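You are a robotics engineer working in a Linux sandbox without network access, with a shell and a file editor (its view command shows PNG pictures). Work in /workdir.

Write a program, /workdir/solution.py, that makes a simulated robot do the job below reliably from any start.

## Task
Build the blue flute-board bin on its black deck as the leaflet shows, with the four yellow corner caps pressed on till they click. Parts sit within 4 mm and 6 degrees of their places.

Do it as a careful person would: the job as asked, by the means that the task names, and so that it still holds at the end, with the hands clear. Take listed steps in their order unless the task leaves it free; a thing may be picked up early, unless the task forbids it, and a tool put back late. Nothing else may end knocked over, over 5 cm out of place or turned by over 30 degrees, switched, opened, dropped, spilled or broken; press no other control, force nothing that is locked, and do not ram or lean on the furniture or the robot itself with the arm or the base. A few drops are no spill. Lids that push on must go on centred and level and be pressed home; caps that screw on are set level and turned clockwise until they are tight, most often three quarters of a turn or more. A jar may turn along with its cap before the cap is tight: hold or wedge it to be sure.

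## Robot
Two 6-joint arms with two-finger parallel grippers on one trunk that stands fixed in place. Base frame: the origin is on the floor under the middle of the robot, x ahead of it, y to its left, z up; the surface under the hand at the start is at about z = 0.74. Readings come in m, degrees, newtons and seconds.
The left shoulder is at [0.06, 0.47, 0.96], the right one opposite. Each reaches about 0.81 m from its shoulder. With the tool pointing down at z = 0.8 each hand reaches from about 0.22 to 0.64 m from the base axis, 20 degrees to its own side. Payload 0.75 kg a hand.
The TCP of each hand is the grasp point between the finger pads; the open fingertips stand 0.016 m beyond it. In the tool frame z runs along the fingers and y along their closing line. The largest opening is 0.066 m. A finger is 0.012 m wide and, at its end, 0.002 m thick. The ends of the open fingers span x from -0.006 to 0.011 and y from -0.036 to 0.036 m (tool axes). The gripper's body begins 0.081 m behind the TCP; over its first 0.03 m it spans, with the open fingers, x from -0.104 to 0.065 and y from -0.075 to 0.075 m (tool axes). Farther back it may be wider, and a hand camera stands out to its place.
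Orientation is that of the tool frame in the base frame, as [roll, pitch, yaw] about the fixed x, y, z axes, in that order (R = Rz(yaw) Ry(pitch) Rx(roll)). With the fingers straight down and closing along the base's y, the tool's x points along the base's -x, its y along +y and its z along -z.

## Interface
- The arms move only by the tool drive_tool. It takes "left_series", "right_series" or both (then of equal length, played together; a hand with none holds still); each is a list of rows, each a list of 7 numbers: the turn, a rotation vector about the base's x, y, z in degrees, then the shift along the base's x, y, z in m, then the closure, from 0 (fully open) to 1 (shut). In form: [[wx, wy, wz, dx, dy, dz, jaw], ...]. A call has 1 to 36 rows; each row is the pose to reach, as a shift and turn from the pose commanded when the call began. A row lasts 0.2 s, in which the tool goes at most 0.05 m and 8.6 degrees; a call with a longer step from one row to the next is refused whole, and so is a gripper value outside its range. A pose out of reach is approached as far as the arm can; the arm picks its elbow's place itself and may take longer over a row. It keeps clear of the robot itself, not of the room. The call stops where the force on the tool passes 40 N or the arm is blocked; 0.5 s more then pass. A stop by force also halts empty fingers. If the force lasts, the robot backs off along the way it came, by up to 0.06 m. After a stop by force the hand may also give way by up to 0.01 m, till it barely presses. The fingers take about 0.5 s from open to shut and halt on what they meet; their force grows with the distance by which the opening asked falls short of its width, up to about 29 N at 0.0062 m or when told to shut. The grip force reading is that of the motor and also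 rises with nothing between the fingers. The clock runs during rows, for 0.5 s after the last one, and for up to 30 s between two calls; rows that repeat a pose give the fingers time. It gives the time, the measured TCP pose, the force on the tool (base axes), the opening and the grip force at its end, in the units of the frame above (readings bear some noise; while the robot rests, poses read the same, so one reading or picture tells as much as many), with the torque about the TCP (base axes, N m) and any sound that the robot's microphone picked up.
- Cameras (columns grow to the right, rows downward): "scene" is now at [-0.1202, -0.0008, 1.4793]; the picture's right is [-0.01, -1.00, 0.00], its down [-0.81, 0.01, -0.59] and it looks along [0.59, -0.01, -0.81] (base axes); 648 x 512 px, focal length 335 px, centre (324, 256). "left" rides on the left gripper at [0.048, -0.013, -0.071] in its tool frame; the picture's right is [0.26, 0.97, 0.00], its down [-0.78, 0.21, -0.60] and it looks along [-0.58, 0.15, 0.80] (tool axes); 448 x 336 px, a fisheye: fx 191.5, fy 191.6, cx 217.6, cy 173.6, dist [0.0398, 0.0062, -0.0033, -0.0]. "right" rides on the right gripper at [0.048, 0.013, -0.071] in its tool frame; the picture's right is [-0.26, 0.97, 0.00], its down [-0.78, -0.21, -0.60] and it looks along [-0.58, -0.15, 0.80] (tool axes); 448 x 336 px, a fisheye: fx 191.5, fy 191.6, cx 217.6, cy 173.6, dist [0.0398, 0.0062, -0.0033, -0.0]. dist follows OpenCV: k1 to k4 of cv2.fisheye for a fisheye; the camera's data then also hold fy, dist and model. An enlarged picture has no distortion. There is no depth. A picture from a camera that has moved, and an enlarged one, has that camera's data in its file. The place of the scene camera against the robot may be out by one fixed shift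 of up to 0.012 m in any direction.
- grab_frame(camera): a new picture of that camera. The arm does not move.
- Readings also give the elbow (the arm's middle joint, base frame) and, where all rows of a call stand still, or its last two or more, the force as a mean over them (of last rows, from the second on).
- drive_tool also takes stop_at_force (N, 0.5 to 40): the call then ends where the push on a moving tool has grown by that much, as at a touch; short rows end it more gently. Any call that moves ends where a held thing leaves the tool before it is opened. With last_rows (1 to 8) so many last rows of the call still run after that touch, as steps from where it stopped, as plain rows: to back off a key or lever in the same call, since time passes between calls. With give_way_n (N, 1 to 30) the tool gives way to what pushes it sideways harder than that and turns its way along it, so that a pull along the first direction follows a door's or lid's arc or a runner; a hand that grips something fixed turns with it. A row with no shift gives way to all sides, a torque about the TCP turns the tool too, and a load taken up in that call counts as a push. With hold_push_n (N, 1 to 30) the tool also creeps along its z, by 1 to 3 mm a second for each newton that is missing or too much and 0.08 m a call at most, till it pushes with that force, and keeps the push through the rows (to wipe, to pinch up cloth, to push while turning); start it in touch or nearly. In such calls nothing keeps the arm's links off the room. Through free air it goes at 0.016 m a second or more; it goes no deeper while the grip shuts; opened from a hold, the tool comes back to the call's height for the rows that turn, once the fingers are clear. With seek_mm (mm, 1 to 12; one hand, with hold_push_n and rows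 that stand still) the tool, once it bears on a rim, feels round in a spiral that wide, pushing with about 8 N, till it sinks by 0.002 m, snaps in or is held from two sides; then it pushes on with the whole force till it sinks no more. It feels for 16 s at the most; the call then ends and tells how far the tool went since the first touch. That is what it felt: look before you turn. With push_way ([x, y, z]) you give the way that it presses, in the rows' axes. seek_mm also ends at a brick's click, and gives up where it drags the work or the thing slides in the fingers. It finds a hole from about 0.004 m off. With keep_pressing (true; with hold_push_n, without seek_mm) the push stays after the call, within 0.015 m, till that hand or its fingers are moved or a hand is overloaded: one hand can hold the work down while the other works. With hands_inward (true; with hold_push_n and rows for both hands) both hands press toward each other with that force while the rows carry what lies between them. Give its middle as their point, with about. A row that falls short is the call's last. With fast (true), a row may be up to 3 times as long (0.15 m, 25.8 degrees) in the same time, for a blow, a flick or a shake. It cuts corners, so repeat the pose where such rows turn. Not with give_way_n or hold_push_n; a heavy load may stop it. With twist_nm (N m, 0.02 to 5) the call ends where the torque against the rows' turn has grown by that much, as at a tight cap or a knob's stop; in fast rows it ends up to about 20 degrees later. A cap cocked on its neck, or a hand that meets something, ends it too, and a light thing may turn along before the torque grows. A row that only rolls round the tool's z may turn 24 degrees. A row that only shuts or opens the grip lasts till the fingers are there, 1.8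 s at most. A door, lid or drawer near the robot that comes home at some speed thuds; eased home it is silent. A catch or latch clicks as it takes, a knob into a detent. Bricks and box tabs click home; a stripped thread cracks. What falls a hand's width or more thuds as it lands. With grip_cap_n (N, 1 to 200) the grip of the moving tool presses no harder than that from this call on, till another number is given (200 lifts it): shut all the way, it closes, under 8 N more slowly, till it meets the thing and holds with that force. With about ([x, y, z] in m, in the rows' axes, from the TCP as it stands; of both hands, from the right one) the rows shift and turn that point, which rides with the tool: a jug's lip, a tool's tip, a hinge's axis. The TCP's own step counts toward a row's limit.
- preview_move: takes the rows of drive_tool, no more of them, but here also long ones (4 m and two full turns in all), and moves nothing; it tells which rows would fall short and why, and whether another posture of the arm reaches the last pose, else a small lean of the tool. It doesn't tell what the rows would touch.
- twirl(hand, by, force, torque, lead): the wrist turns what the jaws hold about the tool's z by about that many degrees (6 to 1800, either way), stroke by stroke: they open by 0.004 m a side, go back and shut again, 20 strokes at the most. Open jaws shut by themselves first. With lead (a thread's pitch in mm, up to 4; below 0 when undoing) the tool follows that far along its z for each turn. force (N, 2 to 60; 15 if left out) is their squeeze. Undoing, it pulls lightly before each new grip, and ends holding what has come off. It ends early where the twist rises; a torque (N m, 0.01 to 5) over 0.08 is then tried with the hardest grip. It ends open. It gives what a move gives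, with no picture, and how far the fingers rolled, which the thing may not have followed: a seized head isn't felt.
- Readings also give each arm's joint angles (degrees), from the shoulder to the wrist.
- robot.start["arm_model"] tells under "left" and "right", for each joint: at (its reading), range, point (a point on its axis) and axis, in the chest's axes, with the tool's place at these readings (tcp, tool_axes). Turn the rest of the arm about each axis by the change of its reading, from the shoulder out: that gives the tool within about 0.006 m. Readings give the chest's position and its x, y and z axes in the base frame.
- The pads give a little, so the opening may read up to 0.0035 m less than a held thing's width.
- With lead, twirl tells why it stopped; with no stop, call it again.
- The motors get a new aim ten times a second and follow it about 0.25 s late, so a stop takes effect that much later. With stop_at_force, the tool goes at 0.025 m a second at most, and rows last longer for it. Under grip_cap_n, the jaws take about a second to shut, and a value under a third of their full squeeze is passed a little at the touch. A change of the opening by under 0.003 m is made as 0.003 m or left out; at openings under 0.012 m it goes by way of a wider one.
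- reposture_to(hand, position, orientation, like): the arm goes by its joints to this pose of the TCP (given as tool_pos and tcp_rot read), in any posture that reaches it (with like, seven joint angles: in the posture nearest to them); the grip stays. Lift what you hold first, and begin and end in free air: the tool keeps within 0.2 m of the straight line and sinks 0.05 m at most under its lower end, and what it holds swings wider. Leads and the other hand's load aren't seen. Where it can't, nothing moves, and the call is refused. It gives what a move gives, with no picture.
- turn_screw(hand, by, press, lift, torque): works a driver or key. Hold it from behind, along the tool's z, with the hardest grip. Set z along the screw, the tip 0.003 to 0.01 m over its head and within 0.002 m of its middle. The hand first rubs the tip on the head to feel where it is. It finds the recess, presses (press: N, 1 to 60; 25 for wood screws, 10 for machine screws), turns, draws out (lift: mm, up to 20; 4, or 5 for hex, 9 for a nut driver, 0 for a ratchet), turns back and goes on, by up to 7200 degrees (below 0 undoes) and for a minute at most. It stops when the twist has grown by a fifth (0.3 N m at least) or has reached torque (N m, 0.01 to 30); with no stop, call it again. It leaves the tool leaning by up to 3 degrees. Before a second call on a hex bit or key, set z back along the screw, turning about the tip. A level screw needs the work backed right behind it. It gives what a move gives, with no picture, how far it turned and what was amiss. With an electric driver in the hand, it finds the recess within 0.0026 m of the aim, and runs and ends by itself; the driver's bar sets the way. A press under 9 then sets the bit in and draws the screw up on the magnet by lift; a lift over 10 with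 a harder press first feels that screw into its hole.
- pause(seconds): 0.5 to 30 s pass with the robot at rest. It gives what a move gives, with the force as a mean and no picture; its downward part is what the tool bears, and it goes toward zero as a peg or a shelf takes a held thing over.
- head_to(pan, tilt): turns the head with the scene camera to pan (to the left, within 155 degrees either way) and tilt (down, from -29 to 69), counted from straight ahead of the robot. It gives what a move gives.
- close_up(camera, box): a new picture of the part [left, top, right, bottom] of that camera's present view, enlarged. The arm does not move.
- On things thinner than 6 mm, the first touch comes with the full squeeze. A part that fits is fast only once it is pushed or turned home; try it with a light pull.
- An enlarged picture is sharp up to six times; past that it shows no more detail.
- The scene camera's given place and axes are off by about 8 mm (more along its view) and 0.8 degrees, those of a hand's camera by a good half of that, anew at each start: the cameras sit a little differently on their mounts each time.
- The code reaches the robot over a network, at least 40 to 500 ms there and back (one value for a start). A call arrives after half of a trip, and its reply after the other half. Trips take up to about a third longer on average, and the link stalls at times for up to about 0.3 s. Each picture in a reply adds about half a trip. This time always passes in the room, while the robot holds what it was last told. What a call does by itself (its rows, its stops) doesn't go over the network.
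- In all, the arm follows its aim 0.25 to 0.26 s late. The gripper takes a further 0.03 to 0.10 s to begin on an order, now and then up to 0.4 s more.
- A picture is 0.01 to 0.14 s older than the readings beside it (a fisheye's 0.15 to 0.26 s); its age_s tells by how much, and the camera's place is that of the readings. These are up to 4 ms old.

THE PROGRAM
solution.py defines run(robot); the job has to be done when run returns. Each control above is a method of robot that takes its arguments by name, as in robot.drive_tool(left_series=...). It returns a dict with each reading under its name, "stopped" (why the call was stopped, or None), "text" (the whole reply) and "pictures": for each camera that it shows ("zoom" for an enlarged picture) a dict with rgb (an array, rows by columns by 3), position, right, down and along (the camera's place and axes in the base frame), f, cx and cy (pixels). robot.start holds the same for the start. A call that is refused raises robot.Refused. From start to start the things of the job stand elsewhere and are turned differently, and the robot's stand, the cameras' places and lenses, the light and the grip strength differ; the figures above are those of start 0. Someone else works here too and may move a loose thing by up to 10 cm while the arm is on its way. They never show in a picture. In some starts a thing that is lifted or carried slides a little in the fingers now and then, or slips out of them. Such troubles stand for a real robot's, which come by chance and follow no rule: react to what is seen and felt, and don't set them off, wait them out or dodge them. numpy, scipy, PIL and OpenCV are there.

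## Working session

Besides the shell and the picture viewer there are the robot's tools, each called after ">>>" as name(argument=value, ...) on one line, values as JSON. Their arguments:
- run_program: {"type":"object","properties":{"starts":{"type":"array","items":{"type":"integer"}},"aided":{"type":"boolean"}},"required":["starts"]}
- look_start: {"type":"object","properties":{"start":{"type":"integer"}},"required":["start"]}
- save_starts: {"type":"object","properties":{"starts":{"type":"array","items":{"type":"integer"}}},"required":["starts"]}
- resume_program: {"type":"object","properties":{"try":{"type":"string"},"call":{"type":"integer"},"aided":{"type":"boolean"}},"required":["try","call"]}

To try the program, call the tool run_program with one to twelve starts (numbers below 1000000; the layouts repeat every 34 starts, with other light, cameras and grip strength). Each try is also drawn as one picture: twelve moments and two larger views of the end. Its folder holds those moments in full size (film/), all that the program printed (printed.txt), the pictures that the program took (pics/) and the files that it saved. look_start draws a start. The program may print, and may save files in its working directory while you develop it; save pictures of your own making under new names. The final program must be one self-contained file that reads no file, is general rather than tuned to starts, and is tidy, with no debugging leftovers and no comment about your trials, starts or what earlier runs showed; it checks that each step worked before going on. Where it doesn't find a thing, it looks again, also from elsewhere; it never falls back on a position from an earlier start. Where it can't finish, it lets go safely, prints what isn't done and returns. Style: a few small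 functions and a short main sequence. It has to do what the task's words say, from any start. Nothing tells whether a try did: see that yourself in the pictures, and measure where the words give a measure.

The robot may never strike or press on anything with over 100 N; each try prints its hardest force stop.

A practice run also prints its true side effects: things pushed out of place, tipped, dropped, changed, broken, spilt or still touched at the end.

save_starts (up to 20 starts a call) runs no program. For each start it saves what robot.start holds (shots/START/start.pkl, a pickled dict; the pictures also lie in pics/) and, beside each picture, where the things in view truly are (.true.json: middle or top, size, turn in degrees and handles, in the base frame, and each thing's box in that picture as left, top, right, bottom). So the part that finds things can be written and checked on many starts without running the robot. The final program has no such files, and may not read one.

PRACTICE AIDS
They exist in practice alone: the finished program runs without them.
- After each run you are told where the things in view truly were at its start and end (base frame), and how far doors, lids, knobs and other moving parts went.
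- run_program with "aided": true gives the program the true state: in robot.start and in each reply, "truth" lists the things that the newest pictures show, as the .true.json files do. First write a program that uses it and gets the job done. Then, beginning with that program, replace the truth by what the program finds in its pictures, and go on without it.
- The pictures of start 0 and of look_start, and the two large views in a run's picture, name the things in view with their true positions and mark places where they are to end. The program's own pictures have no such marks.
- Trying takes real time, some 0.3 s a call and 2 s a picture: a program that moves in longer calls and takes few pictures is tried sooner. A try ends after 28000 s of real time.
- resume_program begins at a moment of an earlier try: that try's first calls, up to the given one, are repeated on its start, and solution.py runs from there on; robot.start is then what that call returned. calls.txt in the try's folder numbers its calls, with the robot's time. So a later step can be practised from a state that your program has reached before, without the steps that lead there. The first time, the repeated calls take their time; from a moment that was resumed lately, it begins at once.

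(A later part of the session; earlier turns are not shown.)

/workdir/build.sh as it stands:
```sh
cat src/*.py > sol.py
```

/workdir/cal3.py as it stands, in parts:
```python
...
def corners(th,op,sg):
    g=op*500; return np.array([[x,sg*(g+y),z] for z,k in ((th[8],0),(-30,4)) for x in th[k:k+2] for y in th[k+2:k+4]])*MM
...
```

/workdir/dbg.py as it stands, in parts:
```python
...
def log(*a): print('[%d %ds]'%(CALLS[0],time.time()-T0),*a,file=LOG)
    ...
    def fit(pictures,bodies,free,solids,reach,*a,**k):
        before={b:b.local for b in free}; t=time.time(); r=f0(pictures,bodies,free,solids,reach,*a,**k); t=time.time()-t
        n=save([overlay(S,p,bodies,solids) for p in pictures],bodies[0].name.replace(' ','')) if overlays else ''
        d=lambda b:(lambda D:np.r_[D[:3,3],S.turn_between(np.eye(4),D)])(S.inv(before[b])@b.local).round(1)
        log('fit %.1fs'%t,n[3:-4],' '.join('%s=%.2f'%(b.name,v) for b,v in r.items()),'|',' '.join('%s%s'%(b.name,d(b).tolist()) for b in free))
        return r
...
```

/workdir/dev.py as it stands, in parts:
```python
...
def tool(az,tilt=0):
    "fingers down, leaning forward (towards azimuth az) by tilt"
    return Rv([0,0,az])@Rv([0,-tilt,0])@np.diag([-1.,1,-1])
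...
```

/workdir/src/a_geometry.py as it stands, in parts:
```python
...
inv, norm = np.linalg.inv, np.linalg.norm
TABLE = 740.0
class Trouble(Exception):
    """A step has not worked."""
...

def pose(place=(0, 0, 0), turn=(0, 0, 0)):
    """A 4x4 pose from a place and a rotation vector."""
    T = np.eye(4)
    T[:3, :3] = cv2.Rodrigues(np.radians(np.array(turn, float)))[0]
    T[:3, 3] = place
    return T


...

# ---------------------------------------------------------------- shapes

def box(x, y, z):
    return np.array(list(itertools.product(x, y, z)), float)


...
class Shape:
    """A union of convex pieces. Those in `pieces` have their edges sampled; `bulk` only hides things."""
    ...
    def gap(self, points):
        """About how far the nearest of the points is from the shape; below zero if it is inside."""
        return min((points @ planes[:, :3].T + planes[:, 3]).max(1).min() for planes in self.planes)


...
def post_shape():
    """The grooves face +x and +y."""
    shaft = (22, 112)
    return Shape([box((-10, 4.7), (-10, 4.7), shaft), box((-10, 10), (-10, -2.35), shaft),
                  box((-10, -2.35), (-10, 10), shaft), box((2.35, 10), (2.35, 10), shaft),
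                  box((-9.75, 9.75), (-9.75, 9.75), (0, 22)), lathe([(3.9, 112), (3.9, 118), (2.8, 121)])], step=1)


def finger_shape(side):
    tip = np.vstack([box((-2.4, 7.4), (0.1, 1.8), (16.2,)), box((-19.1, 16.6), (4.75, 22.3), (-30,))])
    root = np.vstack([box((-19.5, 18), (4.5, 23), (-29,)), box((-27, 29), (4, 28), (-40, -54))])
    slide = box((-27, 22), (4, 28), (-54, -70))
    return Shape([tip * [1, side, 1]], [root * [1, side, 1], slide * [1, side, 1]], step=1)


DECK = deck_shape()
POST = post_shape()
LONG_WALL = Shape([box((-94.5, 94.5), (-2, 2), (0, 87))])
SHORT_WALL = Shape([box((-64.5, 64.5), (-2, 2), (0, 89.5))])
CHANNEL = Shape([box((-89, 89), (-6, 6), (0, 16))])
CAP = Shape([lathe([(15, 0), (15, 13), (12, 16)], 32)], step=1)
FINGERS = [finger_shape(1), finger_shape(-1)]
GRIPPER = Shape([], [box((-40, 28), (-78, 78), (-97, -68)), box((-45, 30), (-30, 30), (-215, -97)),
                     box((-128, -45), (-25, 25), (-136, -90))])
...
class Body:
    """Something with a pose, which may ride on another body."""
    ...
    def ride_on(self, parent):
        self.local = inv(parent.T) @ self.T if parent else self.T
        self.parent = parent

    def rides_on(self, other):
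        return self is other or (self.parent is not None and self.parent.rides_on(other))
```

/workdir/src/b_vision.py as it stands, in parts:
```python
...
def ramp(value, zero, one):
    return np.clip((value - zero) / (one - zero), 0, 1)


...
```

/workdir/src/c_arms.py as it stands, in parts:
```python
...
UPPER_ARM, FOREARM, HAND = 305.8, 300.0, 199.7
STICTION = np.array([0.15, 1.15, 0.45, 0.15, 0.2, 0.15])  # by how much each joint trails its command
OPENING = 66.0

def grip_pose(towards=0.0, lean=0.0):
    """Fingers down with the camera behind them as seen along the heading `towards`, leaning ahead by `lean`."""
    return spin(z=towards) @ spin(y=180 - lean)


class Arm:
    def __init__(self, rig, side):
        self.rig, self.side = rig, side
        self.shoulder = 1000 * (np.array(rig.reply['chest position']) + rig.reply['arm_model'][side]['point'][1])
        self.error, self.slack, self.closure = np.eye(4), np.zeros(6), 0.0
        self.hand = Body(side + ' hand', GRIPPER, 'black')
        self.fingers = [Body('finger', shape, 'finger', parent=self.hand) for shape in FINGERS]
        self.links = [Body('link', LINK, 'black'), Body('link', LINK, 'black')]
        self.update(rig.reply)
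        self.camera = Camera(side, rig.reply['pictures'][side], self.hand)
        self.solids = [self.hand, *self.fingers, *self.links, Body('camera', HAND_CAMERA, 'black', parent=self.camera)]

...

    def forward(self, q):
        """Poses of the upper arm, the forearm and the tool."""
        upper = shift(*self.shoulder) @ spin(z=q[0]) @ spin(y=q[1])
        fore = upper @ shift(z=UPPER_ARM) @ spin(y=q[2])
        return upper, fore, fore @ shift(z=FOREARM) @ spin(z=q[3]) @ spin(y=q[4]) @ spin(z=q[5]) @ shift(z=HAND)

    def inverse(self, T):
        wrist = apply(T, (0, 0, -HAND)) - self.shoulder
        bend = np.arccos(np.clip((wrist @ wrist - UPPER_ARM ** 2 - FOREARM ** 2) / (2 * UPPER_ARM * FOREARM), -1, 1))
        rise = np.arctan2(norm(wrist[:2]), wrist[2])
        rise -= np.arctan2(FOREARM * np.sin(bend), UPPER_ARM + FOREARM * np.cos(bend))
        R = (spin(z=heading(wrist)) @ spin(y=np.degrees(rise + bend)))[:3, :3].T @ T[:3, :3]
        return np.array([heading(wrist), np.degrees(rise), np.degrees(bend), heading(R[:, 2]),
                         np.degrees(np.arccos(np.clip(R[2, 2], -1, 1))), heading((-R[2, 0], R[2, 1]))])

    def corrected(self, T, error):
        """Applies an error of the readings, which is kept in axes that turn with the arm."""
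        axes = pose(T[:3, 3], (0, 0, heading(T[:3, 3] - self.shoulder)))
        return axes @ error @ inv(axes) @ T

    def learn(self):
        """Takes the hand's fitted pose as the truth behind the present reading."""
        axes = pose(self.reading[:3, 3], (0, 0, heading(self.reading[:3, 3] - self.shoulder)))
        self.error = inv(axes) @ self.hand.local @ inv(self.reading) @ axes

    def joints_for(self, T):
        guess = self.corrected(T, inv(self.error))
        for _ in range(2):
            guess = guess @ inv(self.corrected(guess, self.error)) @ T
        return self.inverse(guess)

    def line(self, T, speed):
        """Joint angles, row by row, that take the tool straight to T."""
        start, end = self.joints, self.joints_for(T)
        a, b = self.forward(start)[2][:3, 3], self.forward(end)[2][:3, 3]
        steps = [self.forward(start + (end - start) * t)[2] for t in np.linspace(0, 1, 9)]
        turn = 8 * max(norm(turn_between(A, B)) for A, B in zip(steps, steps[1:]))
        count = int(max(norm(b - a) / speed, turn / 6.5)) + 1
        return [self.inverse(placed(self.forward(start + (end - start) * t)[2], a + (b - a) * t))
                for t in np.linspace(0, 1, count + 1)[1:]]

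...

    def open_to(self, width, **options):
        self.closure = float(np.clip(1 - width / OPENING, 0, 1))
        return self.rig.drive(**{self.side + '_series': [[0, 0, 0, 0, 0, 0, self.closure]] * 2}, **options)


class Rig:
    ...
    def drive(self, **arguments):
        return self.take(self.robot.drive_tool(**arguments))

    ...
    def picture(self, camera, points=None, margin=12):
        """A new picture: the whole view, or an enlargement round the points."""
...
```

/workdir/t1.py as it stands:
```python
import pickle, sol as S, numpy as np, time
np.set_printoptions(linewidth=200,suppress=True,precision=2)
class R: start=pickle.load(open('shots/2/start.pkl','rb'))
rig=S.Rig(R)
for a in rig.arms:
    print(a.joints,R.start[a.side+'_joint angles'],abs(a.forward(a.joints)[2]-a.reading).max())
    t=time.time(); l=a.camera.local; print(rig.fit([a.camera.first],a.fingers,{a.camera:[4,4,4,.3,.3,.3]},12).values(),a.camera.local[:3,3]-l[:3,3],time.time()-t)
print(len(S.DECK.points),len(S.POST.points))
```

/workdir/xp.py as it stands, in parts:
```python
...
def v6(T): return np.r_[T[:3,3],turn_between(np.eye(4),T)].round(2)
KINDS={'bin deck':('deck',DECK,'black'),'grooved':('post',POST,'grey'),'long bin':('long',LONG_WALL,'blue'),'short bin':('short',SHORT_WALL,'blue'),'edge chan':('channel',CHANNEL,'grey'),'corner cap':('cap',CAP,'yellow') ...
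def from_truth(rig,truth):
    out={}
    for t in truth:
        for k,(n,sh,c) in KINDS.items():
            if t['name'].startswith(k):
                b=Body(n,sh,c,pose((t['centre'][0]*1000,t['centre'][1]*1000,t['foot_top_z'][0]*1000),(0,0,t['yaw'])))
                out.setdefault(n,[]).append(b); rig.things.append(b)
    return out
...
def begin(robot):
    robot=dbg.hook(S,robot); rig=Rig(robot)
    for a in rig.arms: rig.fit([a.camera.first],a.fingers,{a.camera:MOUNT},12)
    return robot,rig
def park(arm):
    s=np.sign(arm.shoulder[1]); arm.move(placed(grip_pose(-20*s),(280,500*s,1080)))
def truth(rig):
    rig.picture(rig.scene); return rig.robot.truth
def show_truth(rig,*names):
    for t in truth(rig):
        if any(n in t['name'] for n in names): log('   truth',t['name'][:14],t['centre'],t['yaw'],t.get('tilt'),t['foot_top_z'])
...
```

View /workdir/v/m.png

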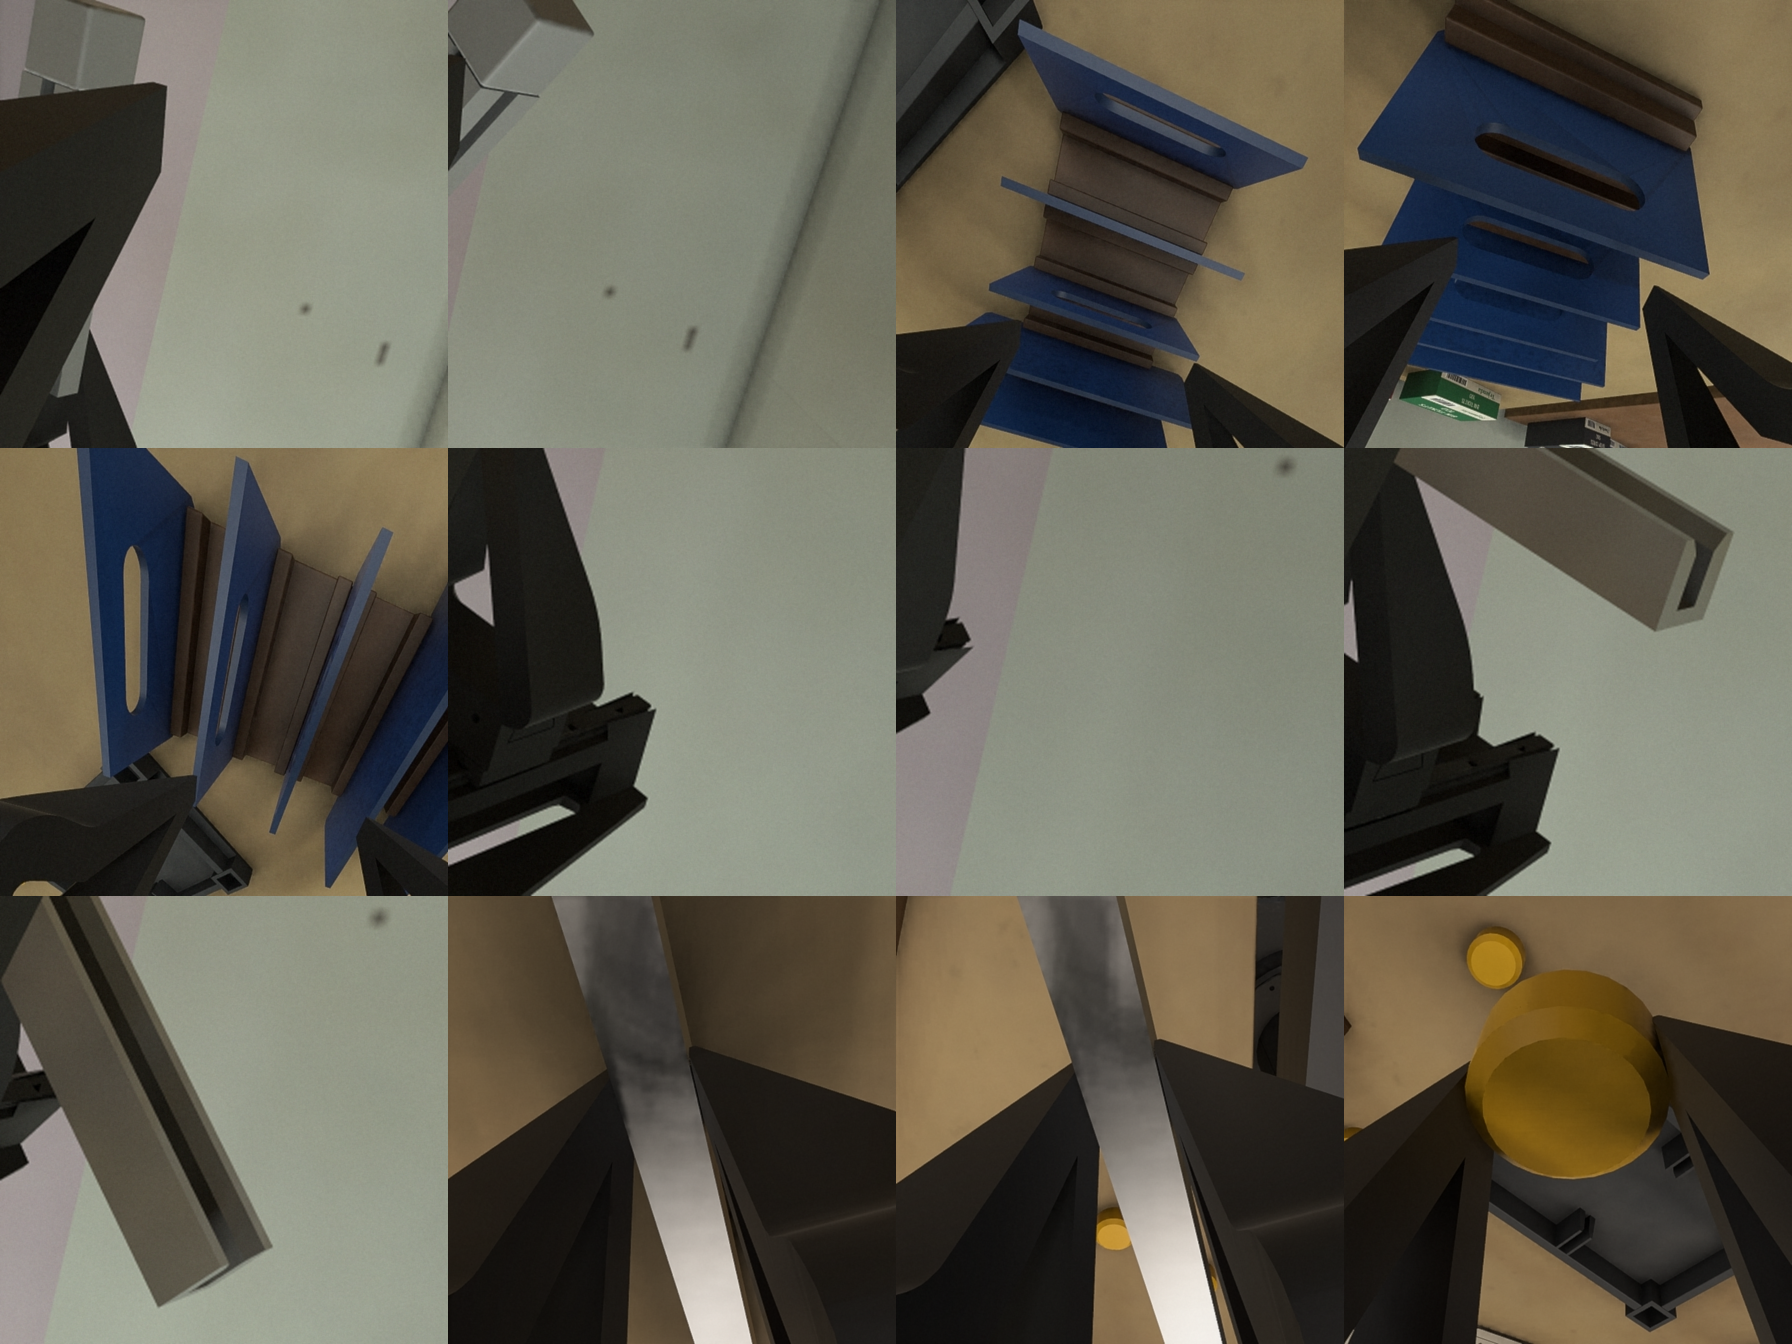

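```bash
cd /workdir && python - <<'EOF'
import re
s=open('src/a_geometry.py').read()
a=s.index('def pose('); b=s.index('# ---------------------------------------------------------------- shapes')
s=s[:a]+'''def stack(*values):
    return np.stack(np.broadcast_arrays(*values), -1).astype(float)


def pose(place=(0, 0, 0), turn=(0, 0, 0)):
    """A 4x4 pose from a place and a rotation vector, or an array of them from arrays."""
    place, turn = np.broadcast_arrays(place, np.radians(turn))
    T = np.zeros((*place.shape[:-1], 4, 4))
    T[..., :3, :3] = Rotation.from_rotvec(turn.reshape(-1, 3).copy()).as_matrix().reshape(*turn.shape, 3)
    T[..., :3, 3], T[..., 3, 3] = place, 1
    return T


def shift(x=0.0, y=0.0, z=0.0):
    return pose(stack(x, y, z))


def spin(x=0.0, y=0.0, z=0.0):
    return pose(turn=stack(x, y, z))


def apply(T, points):
    return np.asarray(points, float) @ T[:3, :3].T + T[:3, 3]


def unit(vectors):
    return vectors / (norm(vectors, axis=-1, keepdims=True) + 1e-12)


def turn_between(A, B):
    """The rotation vector, in the base's axes, that takes pose A to pose B."""
    return Rotation.from_matrix(B[:3, :3] @ A[:3, :3].T).as_rotvec(degrees=True)


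def heading(vector):
    return np.degrees(np.arctan2(vector[..., 1], vector[..., 0]))


def arccos(value):
    return np.degrees(np.arccos(np.clip(value, -1, 1)))


def placed(T, place):
    """The pose T, moved to another place."""
    T = T.copy()
    T[..., :3, 3] = place
    return T


'''+s[b:]
open('src/a_geometry.py','w').write(s)

s=open('src/c_arms.py').read()
a=s.index('    def forward(self, q)'); b=s.index('    def open_to(')
s=s[:a]+'''    def forward(self, q):
        """Poses of the upper arm, the forearm and the tool."""
        turns = spin(y=q * [0, 1, 1, 0, 1, 0], z=q * [1, 0, 0, 1, 0, 1])
        upper = placed(turns[0] @ turns[1], self.shoulder)
        fore = placed(upper @ turns[2], apply(upper, (0, 0, UPPER_ARM)))
        wrist = placed(fore @ turns[3] @ turns[4] @ turns[5], apply(fore, (0, 0, FOREARM)))
        return upper, fore, placed(wrist, apply(wrist, (0, 0, HAND)))

    def wrist(self, T):
        return T[..., :3, 3] - HAND * T[..., :3, 2] - self.shoulder

    def inverse(self, T):
        wrist = self.wrist(T)
        span = norm(wrist, axis=-1)
        bend = arccos((span ** 2 - UPPER_ARM ** 2 - FOREARM ** 2) / (2 * UPPER_ARM * FOREARM))
        rise = arccos(wrist[..., 2] / span) - arccos((span ** 2 + UPPER_ARM ** 2 - FOREARM ** 2) / (2 * UPPER_ARM * span))
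        R = spin(y=-rise - bend) @ spin(z=-heading(wrist)) @ T
        return stack(heading(wrist), rise, bend, heading(R[..., 2]), arccos(R[..., 2, 2]), heading(R[..., 2, :2] * [-1, 1]))

    def own_axes(self, T):
        return pose(T[..., :3, 3], stack(0, 0, heading(T[..., :3, 3] - self.shoulder)))

    def corrected(self, T, error):
        """Applies an error of the readings, which is kept in axes that turn with the arm."""
        axes = self.own_axes(T)
        return axes @ error @ inv(axes) @ T

    def learn(self):
        """Takes the hand's fitted pose as the truth behind the present reading."""
        axes = self.own_axes(self.reading)
        self.error = inv(axes) @ self.hand.local @ inv(self.reading) @ axes

    def joints_for(self, T):
        """Joint angles that put the hand at T, leaning it where the arm is too short."""
        aim = self.corrected(T, inv(self.error))
        aim = aim @ inv(self.corrected(aim, self.error)) @ T
        out = aim[:3, 3] - self.shoulder
        lean = arccos(aim[:3, 2] @ unit(out)) - arccos((out @ out + HAND ** 2 - STRETCH ** 2) / (2 * HAND * norm(out)))
        return self.inverse(placed(pose(turn=unit(np.cross(aim[:3, 2], out)) * max(lean, 0)) @ aim, aim[:3, 3]))

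    def line(self, T, speed):
        """Joint angles, row by row, that take the tool straight to T."""
        start, end = self.joints, self.joints_for(T)
        steps = [self.forward(q)[2] for q in np.linspace(start, end, 9)]
        a, b = steps[0][:3, 3], steps[-1][:3, 3]
        turn = 8 * max(norm(turn_between(A, B)) for A, B in zip(steps, steps[1:]))
        count = int(max(norm(b - a) / speed, turn / min(6.5, speed / 2))) + 1
        return [self.inverse(placed(self.forward(start + (end - start) * t)[2], a + (b - a) * t))
                for t in np.linspace(0, 1, count + 1)[1:]]

    def follow(self, path, free=True, **options):
        """Plays joint angles, leading each joint by what its friction takes; in `free` air it learns how much."""
        start, lead, last, way, rows = self.joints, self.slack, self.joints, np.zeros(6), []
        origin = self.forward(start + lead)[2]
        for q in path:
            moving = abs(q - last) > 0.04
            way, last = np.where(moving, np.sign(q - last), way), np.where(moving, q, last)
            lead = np.select([way < 0, way > 0], self.trail, lead)
            T = self.forward(q + lead)[2]
            rows.append([*turn_between(origin, T), *(T[:3, 3] - origin[:3, 3]) / 1000, self.closure])
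        reply = self.rig.drive(**{self.side + '_series': rows + rows[-1:]}, fast=not options, **options)
        miss = path[-1] - self.joints
        self.slack = lead + miss * (not reply['stopped'])
        if free and not reply['stopped']:
            self.learn_friction(way, miss, abs(path[-1] - start).max() > 8)
        return reply

    def learn_friction(self, way, miss, far):
        """A long move shifts both ends of each joint's dead band, a short one only the end it leaned on."""
        low, high = self.trail + 0.8 * miss * [(way < 0) | far & (way > 0), (way > 0) | far & (way < 0)]
        width = np.clip(high - low, 0.8 * STICTION, 4 * STICTION)
        self.trail = np.where(way > 0, [high - width, high], [low, low + width])

    def move(self, T, speed=40, **options):
        path = self.line(T, speed)
        while path:
            reply = self.follow(path[:22], **options)
            path = [] if reply['stopped'] else path[22:]
        return reply

    def settle(self, T, within=1.5, tries=4):
        """Moves to T and corrects till the tool is that near it."""
        for _ in range(tries):
            self.move(T, 15)
            if norm(self.hand.T[:3, 3] - T[:3, 3]) < within and norm(turn_between(self.hand.T, T)) < 1:
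                break

'''+s[b:]
s=s.replace("OPENING = 66.0","STRETCH = 603.0  # from shoulder to wrist\nOPENING = 66.0")
s=s.replace("self.error, self.slack, self.closure = np.eye(4), np.zeros(6), 0.0","self.error, self.closure = np.eye(4), 0.0\n        self.slack, self.trail = np.zeros(6), np.array([-STICTION, STICTION])")
open('src/c_arms.py','w').write(s)
EOF
sh build.sh && python t1.py && df -h /workdir | tail -1 && cat dimfit.py | head -60
```

```text
[-53.09  33.78  58.66  -0.04  88.34 -52.98] [53.1, 22.5, 0.0, 69.9, 0.1, 88.3, 52.9] 1.2789769243681803e-13
dict_values([np.float64(0.6268656716417911), np.float64(0.65625)]) [  4.42   0.37 -11.93] 0.0528407096862793
[19.79 28.9  69.67  0.08 82.25 19.68] [19.8, 17.7, 0.0, 80.8, 0.1, 82.3, 19.7] 1.1368683772161603e-13
dict_values([np.float64(0.654320987654321), np.float64(0.8148148148148148)]) [-2.23 -1.66  4.87] 0.04937100410461426
3260 1564
/dev/vda        252G  1.6G   80G   2% /
from vis0 import *
def dimfit(pics,Ts,Tbs,pieces,fixed,ws=(6,5,4,3,3,2,2,2),others=None,tie=False):
    "every distinct |coordinate| is a parameter"
    def key(ax,v): return (0 if tie and ax<2 else ax,round(abs(v)*1e3,2))
    keys=sorted({key(ax,v) for P in pieces for ax in range(3) for v in P[:,ax]}); val={k:k[1] for k in keys}
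    for w in ws:
        cur=[np.array([[np.sign(v)*val[key(ax,v)]*MM for ax,v in enumerate(p)] for p in P]) for P in pieces]
        sh=Shape(cur); N=6*len(pics)+len(keys); H=np.zeros((N,N)); g=np.zeros(N); qs=[]
        for c,(pic,Tc,Tb) in enumerate(zip(pics,Ts,Tbs)):
            i=visible(pic,Tc,sh,Tb,others[c] if others else ()); m,n,wt=measure(pic,Tc,sh,Tb,i,w); P=sh.p[i]
            f=lambda T,P:((pic.px(app(inv(T)@Tb,P))-m)*n).sum(1)
            r=f(Tc,P); J=np.zeros((len(i),N))
            for k,e in enumerate(np.eye(6)): J[:,6*c+k]=(f(nudge(Tc,e*.01),P)-r)/.01
            for ax in range(3):
                d=(f(Tc,P+np.eye(3)[ax]*1e-5)-r)/.01*np.sign(P[:,ax])
                for k,K in enumerate(keys):
                    if K[0]==key(ax,0)[0]: J[:,6*len(pics)+k]+=d*(abs(abs(P[:,ax])*1e3-val[K])<1e-4)
            W=wt/(1+(r/(w/4))**2); H+=J.T@(J*W[:,None]); g+=J.T@(W*r); qs.append(round((wt*(abs(r)<.5)).mean(),2))
        pr=np.r_[np.full(6*len(pics),.1),[1e8 if k in fixed else 2 for k in keys]]
        x=-np.linalg.solve(H+np.diag(pr),g); C=np.sqrt(np.diag(inv(H+np.diag(pr))))
        for c in range(len(pics)): Ts[c]=nudge(Ts[c],x[6*c:6*c+6])
        for k,K in enumerate(keys): val[K]+=x[6*len(pics)+k]
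    print(qs); print('  '.join('%s%g->%.2f(%.2f)'%('xyz'[K[0]],K[1],val[K],C[6*len(pics)+k]) for k,K in enumerate(keys)))
    return sh
```

```bash
cd /workdir && cat > src/e_handling.py <<'EOF'

# ---------------------------------------------------------------- the parts

def grasps(height, headings, leans, offsets=(0,)):
    """Poses of the tool on a part, and what each costs: upright and at the first offset is best."""
    towards, lean, offset = (a.ravel() for a in np.meshgrid(headings, leans, offsets))
    poses = spin(z=towards) @ shift(x=offset, z=height) @ grip_pose(0, lean)
    return poses, abs(lean - leans[0]) / 15 + abs(offset - offsets[0]) / 30


class Kind:
    """`width` is what the jaws close on; `entry` how far above its seat the part begins to engage."""

    def __init__(self, name, shape, colour, width, entry, holds, twins):
        self.name, self.shape, self.colour, self.width, self.entry = name, shape, colour, width, entry
        self.grasps, self.costs = holds
        self.twins = spin(z=np.arange(twins) * 360 / twins)
        self.foot = shape.corners[shape.corners[:, 2] < 1]


QUARTERS, HALVES = (0, 90, 180, 270), (0, 180)
POST = Kind('post', post_shape(), 'grey', 20, 23, grasps(100, QUARTERS, (10, 0, 20, 30, 45, 60, 70)), 1)
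LONG_WALL = Kind('long wall', wall_shape(189, 87), 'blue', 4, 90, grasps(81, HALVES, (10, 0, 20, 30), (-20, 0, -40)), 2)
SHORT_WALL = Kind('short wall', wall_shape(129, 89.5), 'blue', 4, 90, grasps(84, HALVES, (10, 0, 20, 30), (0, -15)), 2)
CHANNEL = Kind('channel', CHANNEL_SHAPE, 'grey', 12, 17, grasps(19, HALVES, (10, 0, 20, 30, 40), (-20, 0, -40)), 2)
CAP = Kind('cap', CAP_SHAPE, 'yellow', 30, 9, grasps(19, range(0, 360, 30), (10, 0, 20, 30, 40)), 12)


class Part(Body):
    def __init__(self, kind, local):
        super().__init__(kind.name, kind.shape, kind.colour, local)
        self.kind = kind


def corners_of(*bodies):
    return np.vstack([apply(body.T, body.shape.corners) for body in bodies])


# ---------------------------------------------------------------- keeping clear

def skin(shape, step):
    """Points spread over the faces of a shape."""
    low, high = shape.corners.min(0), shape.corners.max(0)
    points = box(*(np.linspace(a, b, int((b - a) / step) + 2) for a, b in zip(low, high)))
    depth = np.min([(points @ planes[:, :3].T + planes[:, 3]).max(1) for planes in shape.planes], 0)
    return np.vstack([shape.corners, points[(depth < 0.3 * step) & (depth > -0.7 * step)]])


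FINGER_SKIN, GRIPPER_SKIN = skin(FINGERS[0], 5), np.vstack([skin(GRIPPER, 10), box((38, 50, 65), (-24, 0, 24), (-72, -95))])


def clearance(T, opening, things):
    """How far the gripper at T stays from the things."""
    finger = FINGER_SKIN + [0, opening / 2, 0]
    points = apply(T, np.vstack([finger, finger * [1, -1, 1], GRIPPER_SKIN]))
    gaps = [30]
    for thing in things:
        local = apply(inv(thing.T), points)
        local = local[((local > thing.shape.corners.min(0) - 30) & (local < thing.shape.corners.max(0) + 30)).all(1)]
        gaps += [thing.shape.gap(local)] if len(local) else []
    return min(gaps)


def strain(arm, T):
    """What a pose costs the arm; infinite where it is out of reach."""
    aim = arm.corrected(T, inv(arm.error))
    span, q = norm(arm.wrist(aim), axis=-1), arm.inverse(aim)
    cost = ramp(span, 555, 595) + ramp(q[..., 4], 40, 20) + 2 * ramp(abs(q[..., 5]), 80, 150) + ramp(abs(q[..., 3]), 45, 110)
    fine = (span > 200) & (span < 595) & (q[..., 4] > 20) & (q[..., 4] < 118) & (abs(q[..., [3, 5]]) < [110, 150]).all(-1)
    return np.where(fine, cost, np.inf)


# ---------------------------------------------------------------- handling

HAND_DOUBT, FIRST_DOUBT = (3, 3, 3, 1, 1, 1), (10, 10, 10, 4, 4, 4)
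HELD_DOUBT, LYING_DOUBT = (2, 0.5, 2, 1, 2, 1), (4, 4, 1, 0.3, 0.3, 2)
CEILING = TABLE + 150


def look(arm, bodies, free, spots, reach=3):
    rig = arm.rig
    pictures = [rig.picture(arm.camera), rig.picture(arm.camera, spots), rig.picture(rig.scene, spots)]
    return rig.fit(pictures, bodies, {arm.hand: HAND_DOUBT, **free}, reach)


def raised(T, height):
    return shift(z=max(0, height - T[2, 3])) @ T


def travel(arm, T, hanging=20):
    """Goes up, across and down, so that what hangs below the TCP clears everything."""
    for stop in (raised(arm.hand.T, CEILING + hanging), raised(T, CEILING + hanging), T):
        if norm(stop - arm.hand.T) > 3:
            arm.move(stop)


def park(arm):
    side = np.sign(arm.shoulder[1])
    travel(arm, placed(grip_pose(-20 * side), (280, 500 * side, 1080)))
    arm.move(placed(grip_pose(-20 * side), (280, 500 * side, 1080)))


def grip(arm, body, grasp, width, company):
    rig = arm.rig
    arm.open_to(width + 20)
    travel(arm, body.T @ grasp @ shift(z=-60))
    rig.fit([rig.picture(arm.camera)], company, {arm.hand: FIRST_DOUBT}, 25)
    for back in (35, 0):
        arm.settle(body.T @ grasp @ shift(z=-back), 1.5)
        look(arm, company, {b: LYING_DOUBT for b in company if not b.parent}, corners_of(body))
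    arm.settle(body.T @ grasp, 1)
    arm.open_to(0)
    if abs(arm.opening - width + 1) > 2.5:
        raise Trouble(f'the {body.name} is not between the fingers')


def let_go(arm, width):
    arm.open_to(width + 16)
    arm.move(arm.hand.T @ shift(z=-45), 12)
EOF
python - <<'EOF'
s=open('/workdir/src/a_geometry.py').read()
s=s.replace('''POST = post_shape()
LONG_WALL = Shape([box((-94.5, 94.5), (-2, 2), (0, 87))])
SHORT_WALL = Shape([box((-64.5, 64.5), (-2, 2), (0, 89.5))])
CHANNEL = Shape([box((-89, 89), (-6, 6), (0, 16))])
CAP = Shape(''','''CHANNEL_SHAPE = Shape([box((-89, 89), (-6, 6), (0, 16))])
CAP_SHAPE = Shape(''').replace('''def finger_shape(''','''def wall_shape(length, height):
    return Shape([box((-length / 2, length / 2), (-2, 2), (0, height))])


def finger_shape(''')
open('/workdir/src/a_geometry.py','w').write(s)
s=open('/workdir/xp.py').read()
s=s.replace("KINDS={'bin deck':('deck',DECK,'black'),'grooved':('post',POST,'grey'),'long bin':('long',LONG_WALL,'blue'),'short bin':('short',SHORT_WALL,'blue'),'edge chan':('channel',CHANNEL,'grey'),'corner cap':('cap',CAP,'yellow')}",
"KINDS={'bin deck':None,'grooved':POST,'long bin':LONG_WALL,'short bin':SHORT_WALL,'edge chan':CHANNEL,'corner cap':CAP}")
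s=s.replace("for k,(n,sh,c) in KINDS.items():","for k,kind in KINDS.items():")
s=s.replace("b=Body(n,sh,c,pose((t['centre'][0]*1000,t['centre'][1]*1000,t['foot_top_z'][0]*1000),(0,0,t['yaw'])))","T=pose((t['centre'][0]*1000,t['centre'][1]*1000,t['foot_top_z'][0]*1000),(0,0,t['yaw'])); b=Part(kind,T) if kind else Body('deck',DECK,'black',T); n=b.name")
a=s.index('def park'); b=s.index('def truth'); s=s[:a]+s[b:]
open('/workdir/xp.py','w').write(s)
EOF
cat >> xp.py <<'EOF'
def keep(rig,**k):
    import pickle
    state={'things':[(b.name,b.T,b.parent.name if b.parent else None) for b in rig.things],'scene':rig.scene.local,
           'arms':[(a.error,a.slack,a.trail,a.closure,a.camera.local) for a in rig.arms]}
    pickle.dump(state,open('state_%d.pkl'%dbg.CALLS[0],'wb'))
EOF
sh build.sh; cat > solution.py <<'EOF'
import sys; sys.path.insert(0,'/workdir')
from xp import *
def best(arm,part,seat,deck,rig):
    k=part.kind; out=[]
    for tw in k.twins:
        c=k.costs+strain(arm,part.T@k.grasps)+strain(arm,deck.T@seat@tw@shift(z=k.entry)@k.grasps)
        out+=[(v,i,tw) for i,v in enumerate(c) if v<99]
    others=[b for b in rig.things if b is not part]
    for v,i,tw in sorted(out,key=lambda r:r[0]):
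        g=k.grasps[i]
        if min(clearance(part.T@g,k.width+20,others),clearance(deck.T@seat@tw@g,k.width+16,others))>3:
            log('way',v,v6(g)); return g,seat@tw
    raise Trouble('no way')
def pick(arm,part,g,company):
    grip(arm,part,g,part.kind.width,company); log('opening',arm.opening)
    part.ride_on(arm.hand); arm.move(shift(z=45)@arm.hand.T,10)
    look(arm,[part],{part:HELD_DOUBT,arm.hand:(8,8,8,2,2,2)},corners_of(part),6)
def insert(arm,part,seat,deck,tol=1,off=(0,0)):
    rig=arm.rig; k=part.kind; built=[b for b in rig.things if b.rides_on(deck)]
    goal=lambda h:deck.T@seat@shift(*off,z=h)@inv(part.local)
    def measure(tag,r=3):
        sh=look(arm,built+[part],{deck:LYING_DOUBT,part:HELD_DOUBT},np.vstack([apply(part.T,k.foot),apply(deck.T@seat@shift(z=k.entry),k.foot)]),r)
        log(tag,'in seat',v6(inv(deck.T@seat)@part.T),'in hand',v6(part.local),'F',arm.force,'trail',arm.trail.round(2).tolist())
        return abs(apply(inv(deck.T@seat@shift(*off))@part.T,k.foot)-k.foot)[:,:2].max()
    travel(arm,goal(k.entry+35),100)
    rig.fit([rig.picture(arm.camera)],built,{arm.hand:FIRST_DOUBT},20)
    measure('high',6)
    for n in range(5):
        arm.move(goal(k.entry+20),15); arm.move(goal(k.entry+4),2)
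        if measure('hover')<tol: break
    arm.move(goal(k.entry-10),2,free=False,stop_at_force=12); measure('entered')
    if (inv(deck.T@seat)@part.T)[2,3]<k.entry-4:
        arm.move(goal(-12),5,free=False,stop_at_force=20); measure('home')
        part.ride_on(deck); let_go(arm,k.width)
        look(arm,built+[part],{deck:LYING_DOUBT,part:(2,2,2,1,1,1)},corners_of(part),4); log('released',v6(inv(seat)@part.local))
        show_truth(rig,'deck',k.name[:4]); return True
    arm.move(goal(k.entry+20),10)
def drag(arm,deck,handle,g,goals):
    rig=arm.rig; built=[b for b in rig.things if b.rides_on(deck)]
    grip(arm,handle,g,handle.kind.width,built); deck.ride_on(arm.hand)
    for T in goals:
        arm.move(T@inv(deck.local),10,free=False); log('dragged F',arm.force)
    deck.ride_on(None); look(arm,built,{deck:(5,5,3,1,1,3),handle:(1,1,2,1,1,1)},corners_of(deck),10); log('deck',v6(deck.T),'handle',v6(handle.local))
    let_go(arm,handle.kind.width)
    look(arm,built,{deck:(5,5,3,1,1,3),handle:(1,1,2,1,1,1)},corners_of(deck),10); log('deck',v6(deck.T),'handle',v6(handle.local)); show_truth(rig,'deck','post')
def run(robot):
    robot,rig=begin(robot); R,L=rig.right,rig.left
    park(L); park(R)
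    W=from_truth(rig,truth(rig)); deck=W['deck'][0]; posts=sorted(W['post'],key=lambda b:-b.T[1,3])
    rig.fit([rig.picture(rig.scene,corners_of(deck,*posts)),rig.picture(rig.scene,corners_of(deck,*W['long wall'],*W['short wall']))],rig.things,{rig.scene:(10,10,10,1,1,1)},20)
    for post,seat in [(posts[0],shift(-100,70,5.3)@spin(z=-90)),(posts[1],shift(-100,-70,5.3))]:
        g,seat=best(R,post,seat,deck,rig); pick(R,post,g,[p for p in posts if not p.parent])
        for n in range(3):
            if insert(R,post,seat,deck): break
    keep(rig)
    post=posts[0]; c=POST.costs+strain(R,post.T@POST.grasps)+strain(R,pose((430,70,740),(0,0,25))@post.local@POST.grasps); log(c)
    drag(R,deck,post,POST.grasps[c.argmin()],[pose((440,45,740),(0,0,55)),pose((430,70,740),(0,0,25))])
    park(R); keep(rig)
    walls=sorted(W['short wall'],key=lambda b:b.T[0,3]); wall=walls[0]
    g,seat=best(L,wall,shift(-100,0,27.5)@spin(z=90),deck,rig); pick(L,wall,g,walls+W['long wall'])
    for n in range(3):
        if insert(L,wall,seat,deck,0.7): break
    park(L)
EOF
```

```text
(no output)
```

>>> run_program(starts=[2], aided=true)

```text
start 2: the program crashed; ended at 196 s after 215 calls; force stops 0; side effects: none; picture: runs/014_start2/film.png
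truly, at the start (base frame, m): bin deck middle [0.449, 0.019, 0.754], turned 85.0 degrees; grooved corner post middle [0.48, -0.224, 0.806], turned -119.0 degrees; grooved corner post middle [0.454, -0.272, 0.806], turned -29.0 degrees; grooved corner post middle [0.427, -0.32, 0.806], turned -119.0 degrees; grooved corner post middle [0.4, -0.368, 0.806], turned -29.0 degrees; long bin wall middle [0.485, 0.31, 0.791], turned -58.0 degrees; edge channel middle [0.621, -0.188, 0.748], turned -91.0 degrees; long bin wall middle [0.527, 0.337, 0.791], turned -58.0 degrees; edge channel middle [0.241, -0.347, 0.748], turned 97.0 degrees; short bin wall middle [0.358, 0.23, 0.793], turned -58.0 degrees; short bin wall middle [0.401, 0.256, 0.793], turned -58.0 degrees; short bin wall middle [0.443, 0.283, 0.793], turned -58.0 degrees; corner cap middle [0.548, -0.147, 0.748], turned -173.0 degrees; corner cap middle [0.225, -0.071, 0.748], turned -163.0 degrees; corner cap middle [0.289, -0.131, 0.748], turned 161.0 degrees; corner cap middle [0.37, -0.141, 0.748], turned -24.0 degrees
truly, at the end (base frame, m): bin deck middle [0.445, 0.015, 0.754], turned 83.0 degrees; grooved corner post middle [0.3, 0.062, 0.75], turned -41.0 degrees; grooved corner post middle [0.502, -0.093, 0.806], turned 83.0 degrees; grooved corner post middle [0.427, -0.32, 0.806], turned -119.0 degrees; grooved corner post middle [0.4, -0.368, 0.806], turned -29.0 degrees; long bin wall middle [0.485, 0.31, 0.791], turned -58.0 degrees; edge channel middle [0.621, -0.188, 0.748], turned -91.0 degrees; long bin wall middle [0.527, 0.337, 0.791], turned -58.0 degrees; edge channel middle [0.241, -0.347, 0.748], turned 97.0 degrees; short bin wall middle [0.358, 0.23, 0.793], turned -58.0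 degrees; short bin wall middle [0.401, 0.256, 0.793], turned -58.0 degrees; short bin wall middle [0.443, 0.283, 0.793], turned -58.0 degrees; corner cap middle [0.548, -0.147, 0.748], turned -173.0 degrees; corner cap middle [0.225, -0.071, 0.748], turned -163.0 degrees; corner cap middle [0.289, -0.131, 0.748], turned 161.0 degrees; corner cap middle [0.37, -0.141, 0.748], turned -24.0 degrees
Traceback (most recent call last):
  File "solution.py", line 57, in run
    drag(R,deck,post,POST.grasps[c.argmin()],[pose((440,45,740),(0,0,55)),pose((430,70,740),(0,0,25))])
    ~~~~^^^^^^^^^^^^^^^^^^^^^^^^^^^^^^^^^^^^^^^^^^^^^^^^^^^^^^^^^^^^^^^^^^^^^^^^^^^^^^^^^^^^^^^^^^^^^^^
  File "solution.py", line 40, in drag
    grip(arm,handle,g,handle.kind.width,built); deck.ride_on(arm.hand)
    ~~~~^^^^^^^^^^^^^^^^^^^^^^^^^^^^^^^^^^^^^^
  File "/workdir/sol.py", line 639, in grip
    arm.settle(body.T @ grasp @ shift(z=-back), 1.5)
    ~~~~~~~~~~^^^^^^^^^^^^^^^^^^^^^^^^^^^^^^^^^^^^^^
  File "/workdir/sol.py", line 484, in settle
    self.move(T, 15)
    ~~~~~~~~~^^^^^^^
  File "/workdir/sol.py", line 477, in move
    reply = self.follow(path[:22], **options)
  File "/workdir/sol.py", line 461, in follow
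    reply = self.rig.drive(**{self.side + '_series': rows + rows[-1:]}, fast=not options, **options)
  File "/workdir/sol.py", line 508, in drive
    return self.take(self.robot.drive_tool(**arguments))
                     ~~~~~~~~~~~~~~~~~~~~~^^^^^^^^^^^^^
  File "/workdir/dbg.py", line 29, in call
    CALLS[0]+=1; o=getattr(robot,k)(**a)
                   ~~~~~~~~~~~~~~~~^^^^^
Refused: row 1 steps farther than a row can; nothing moved
```

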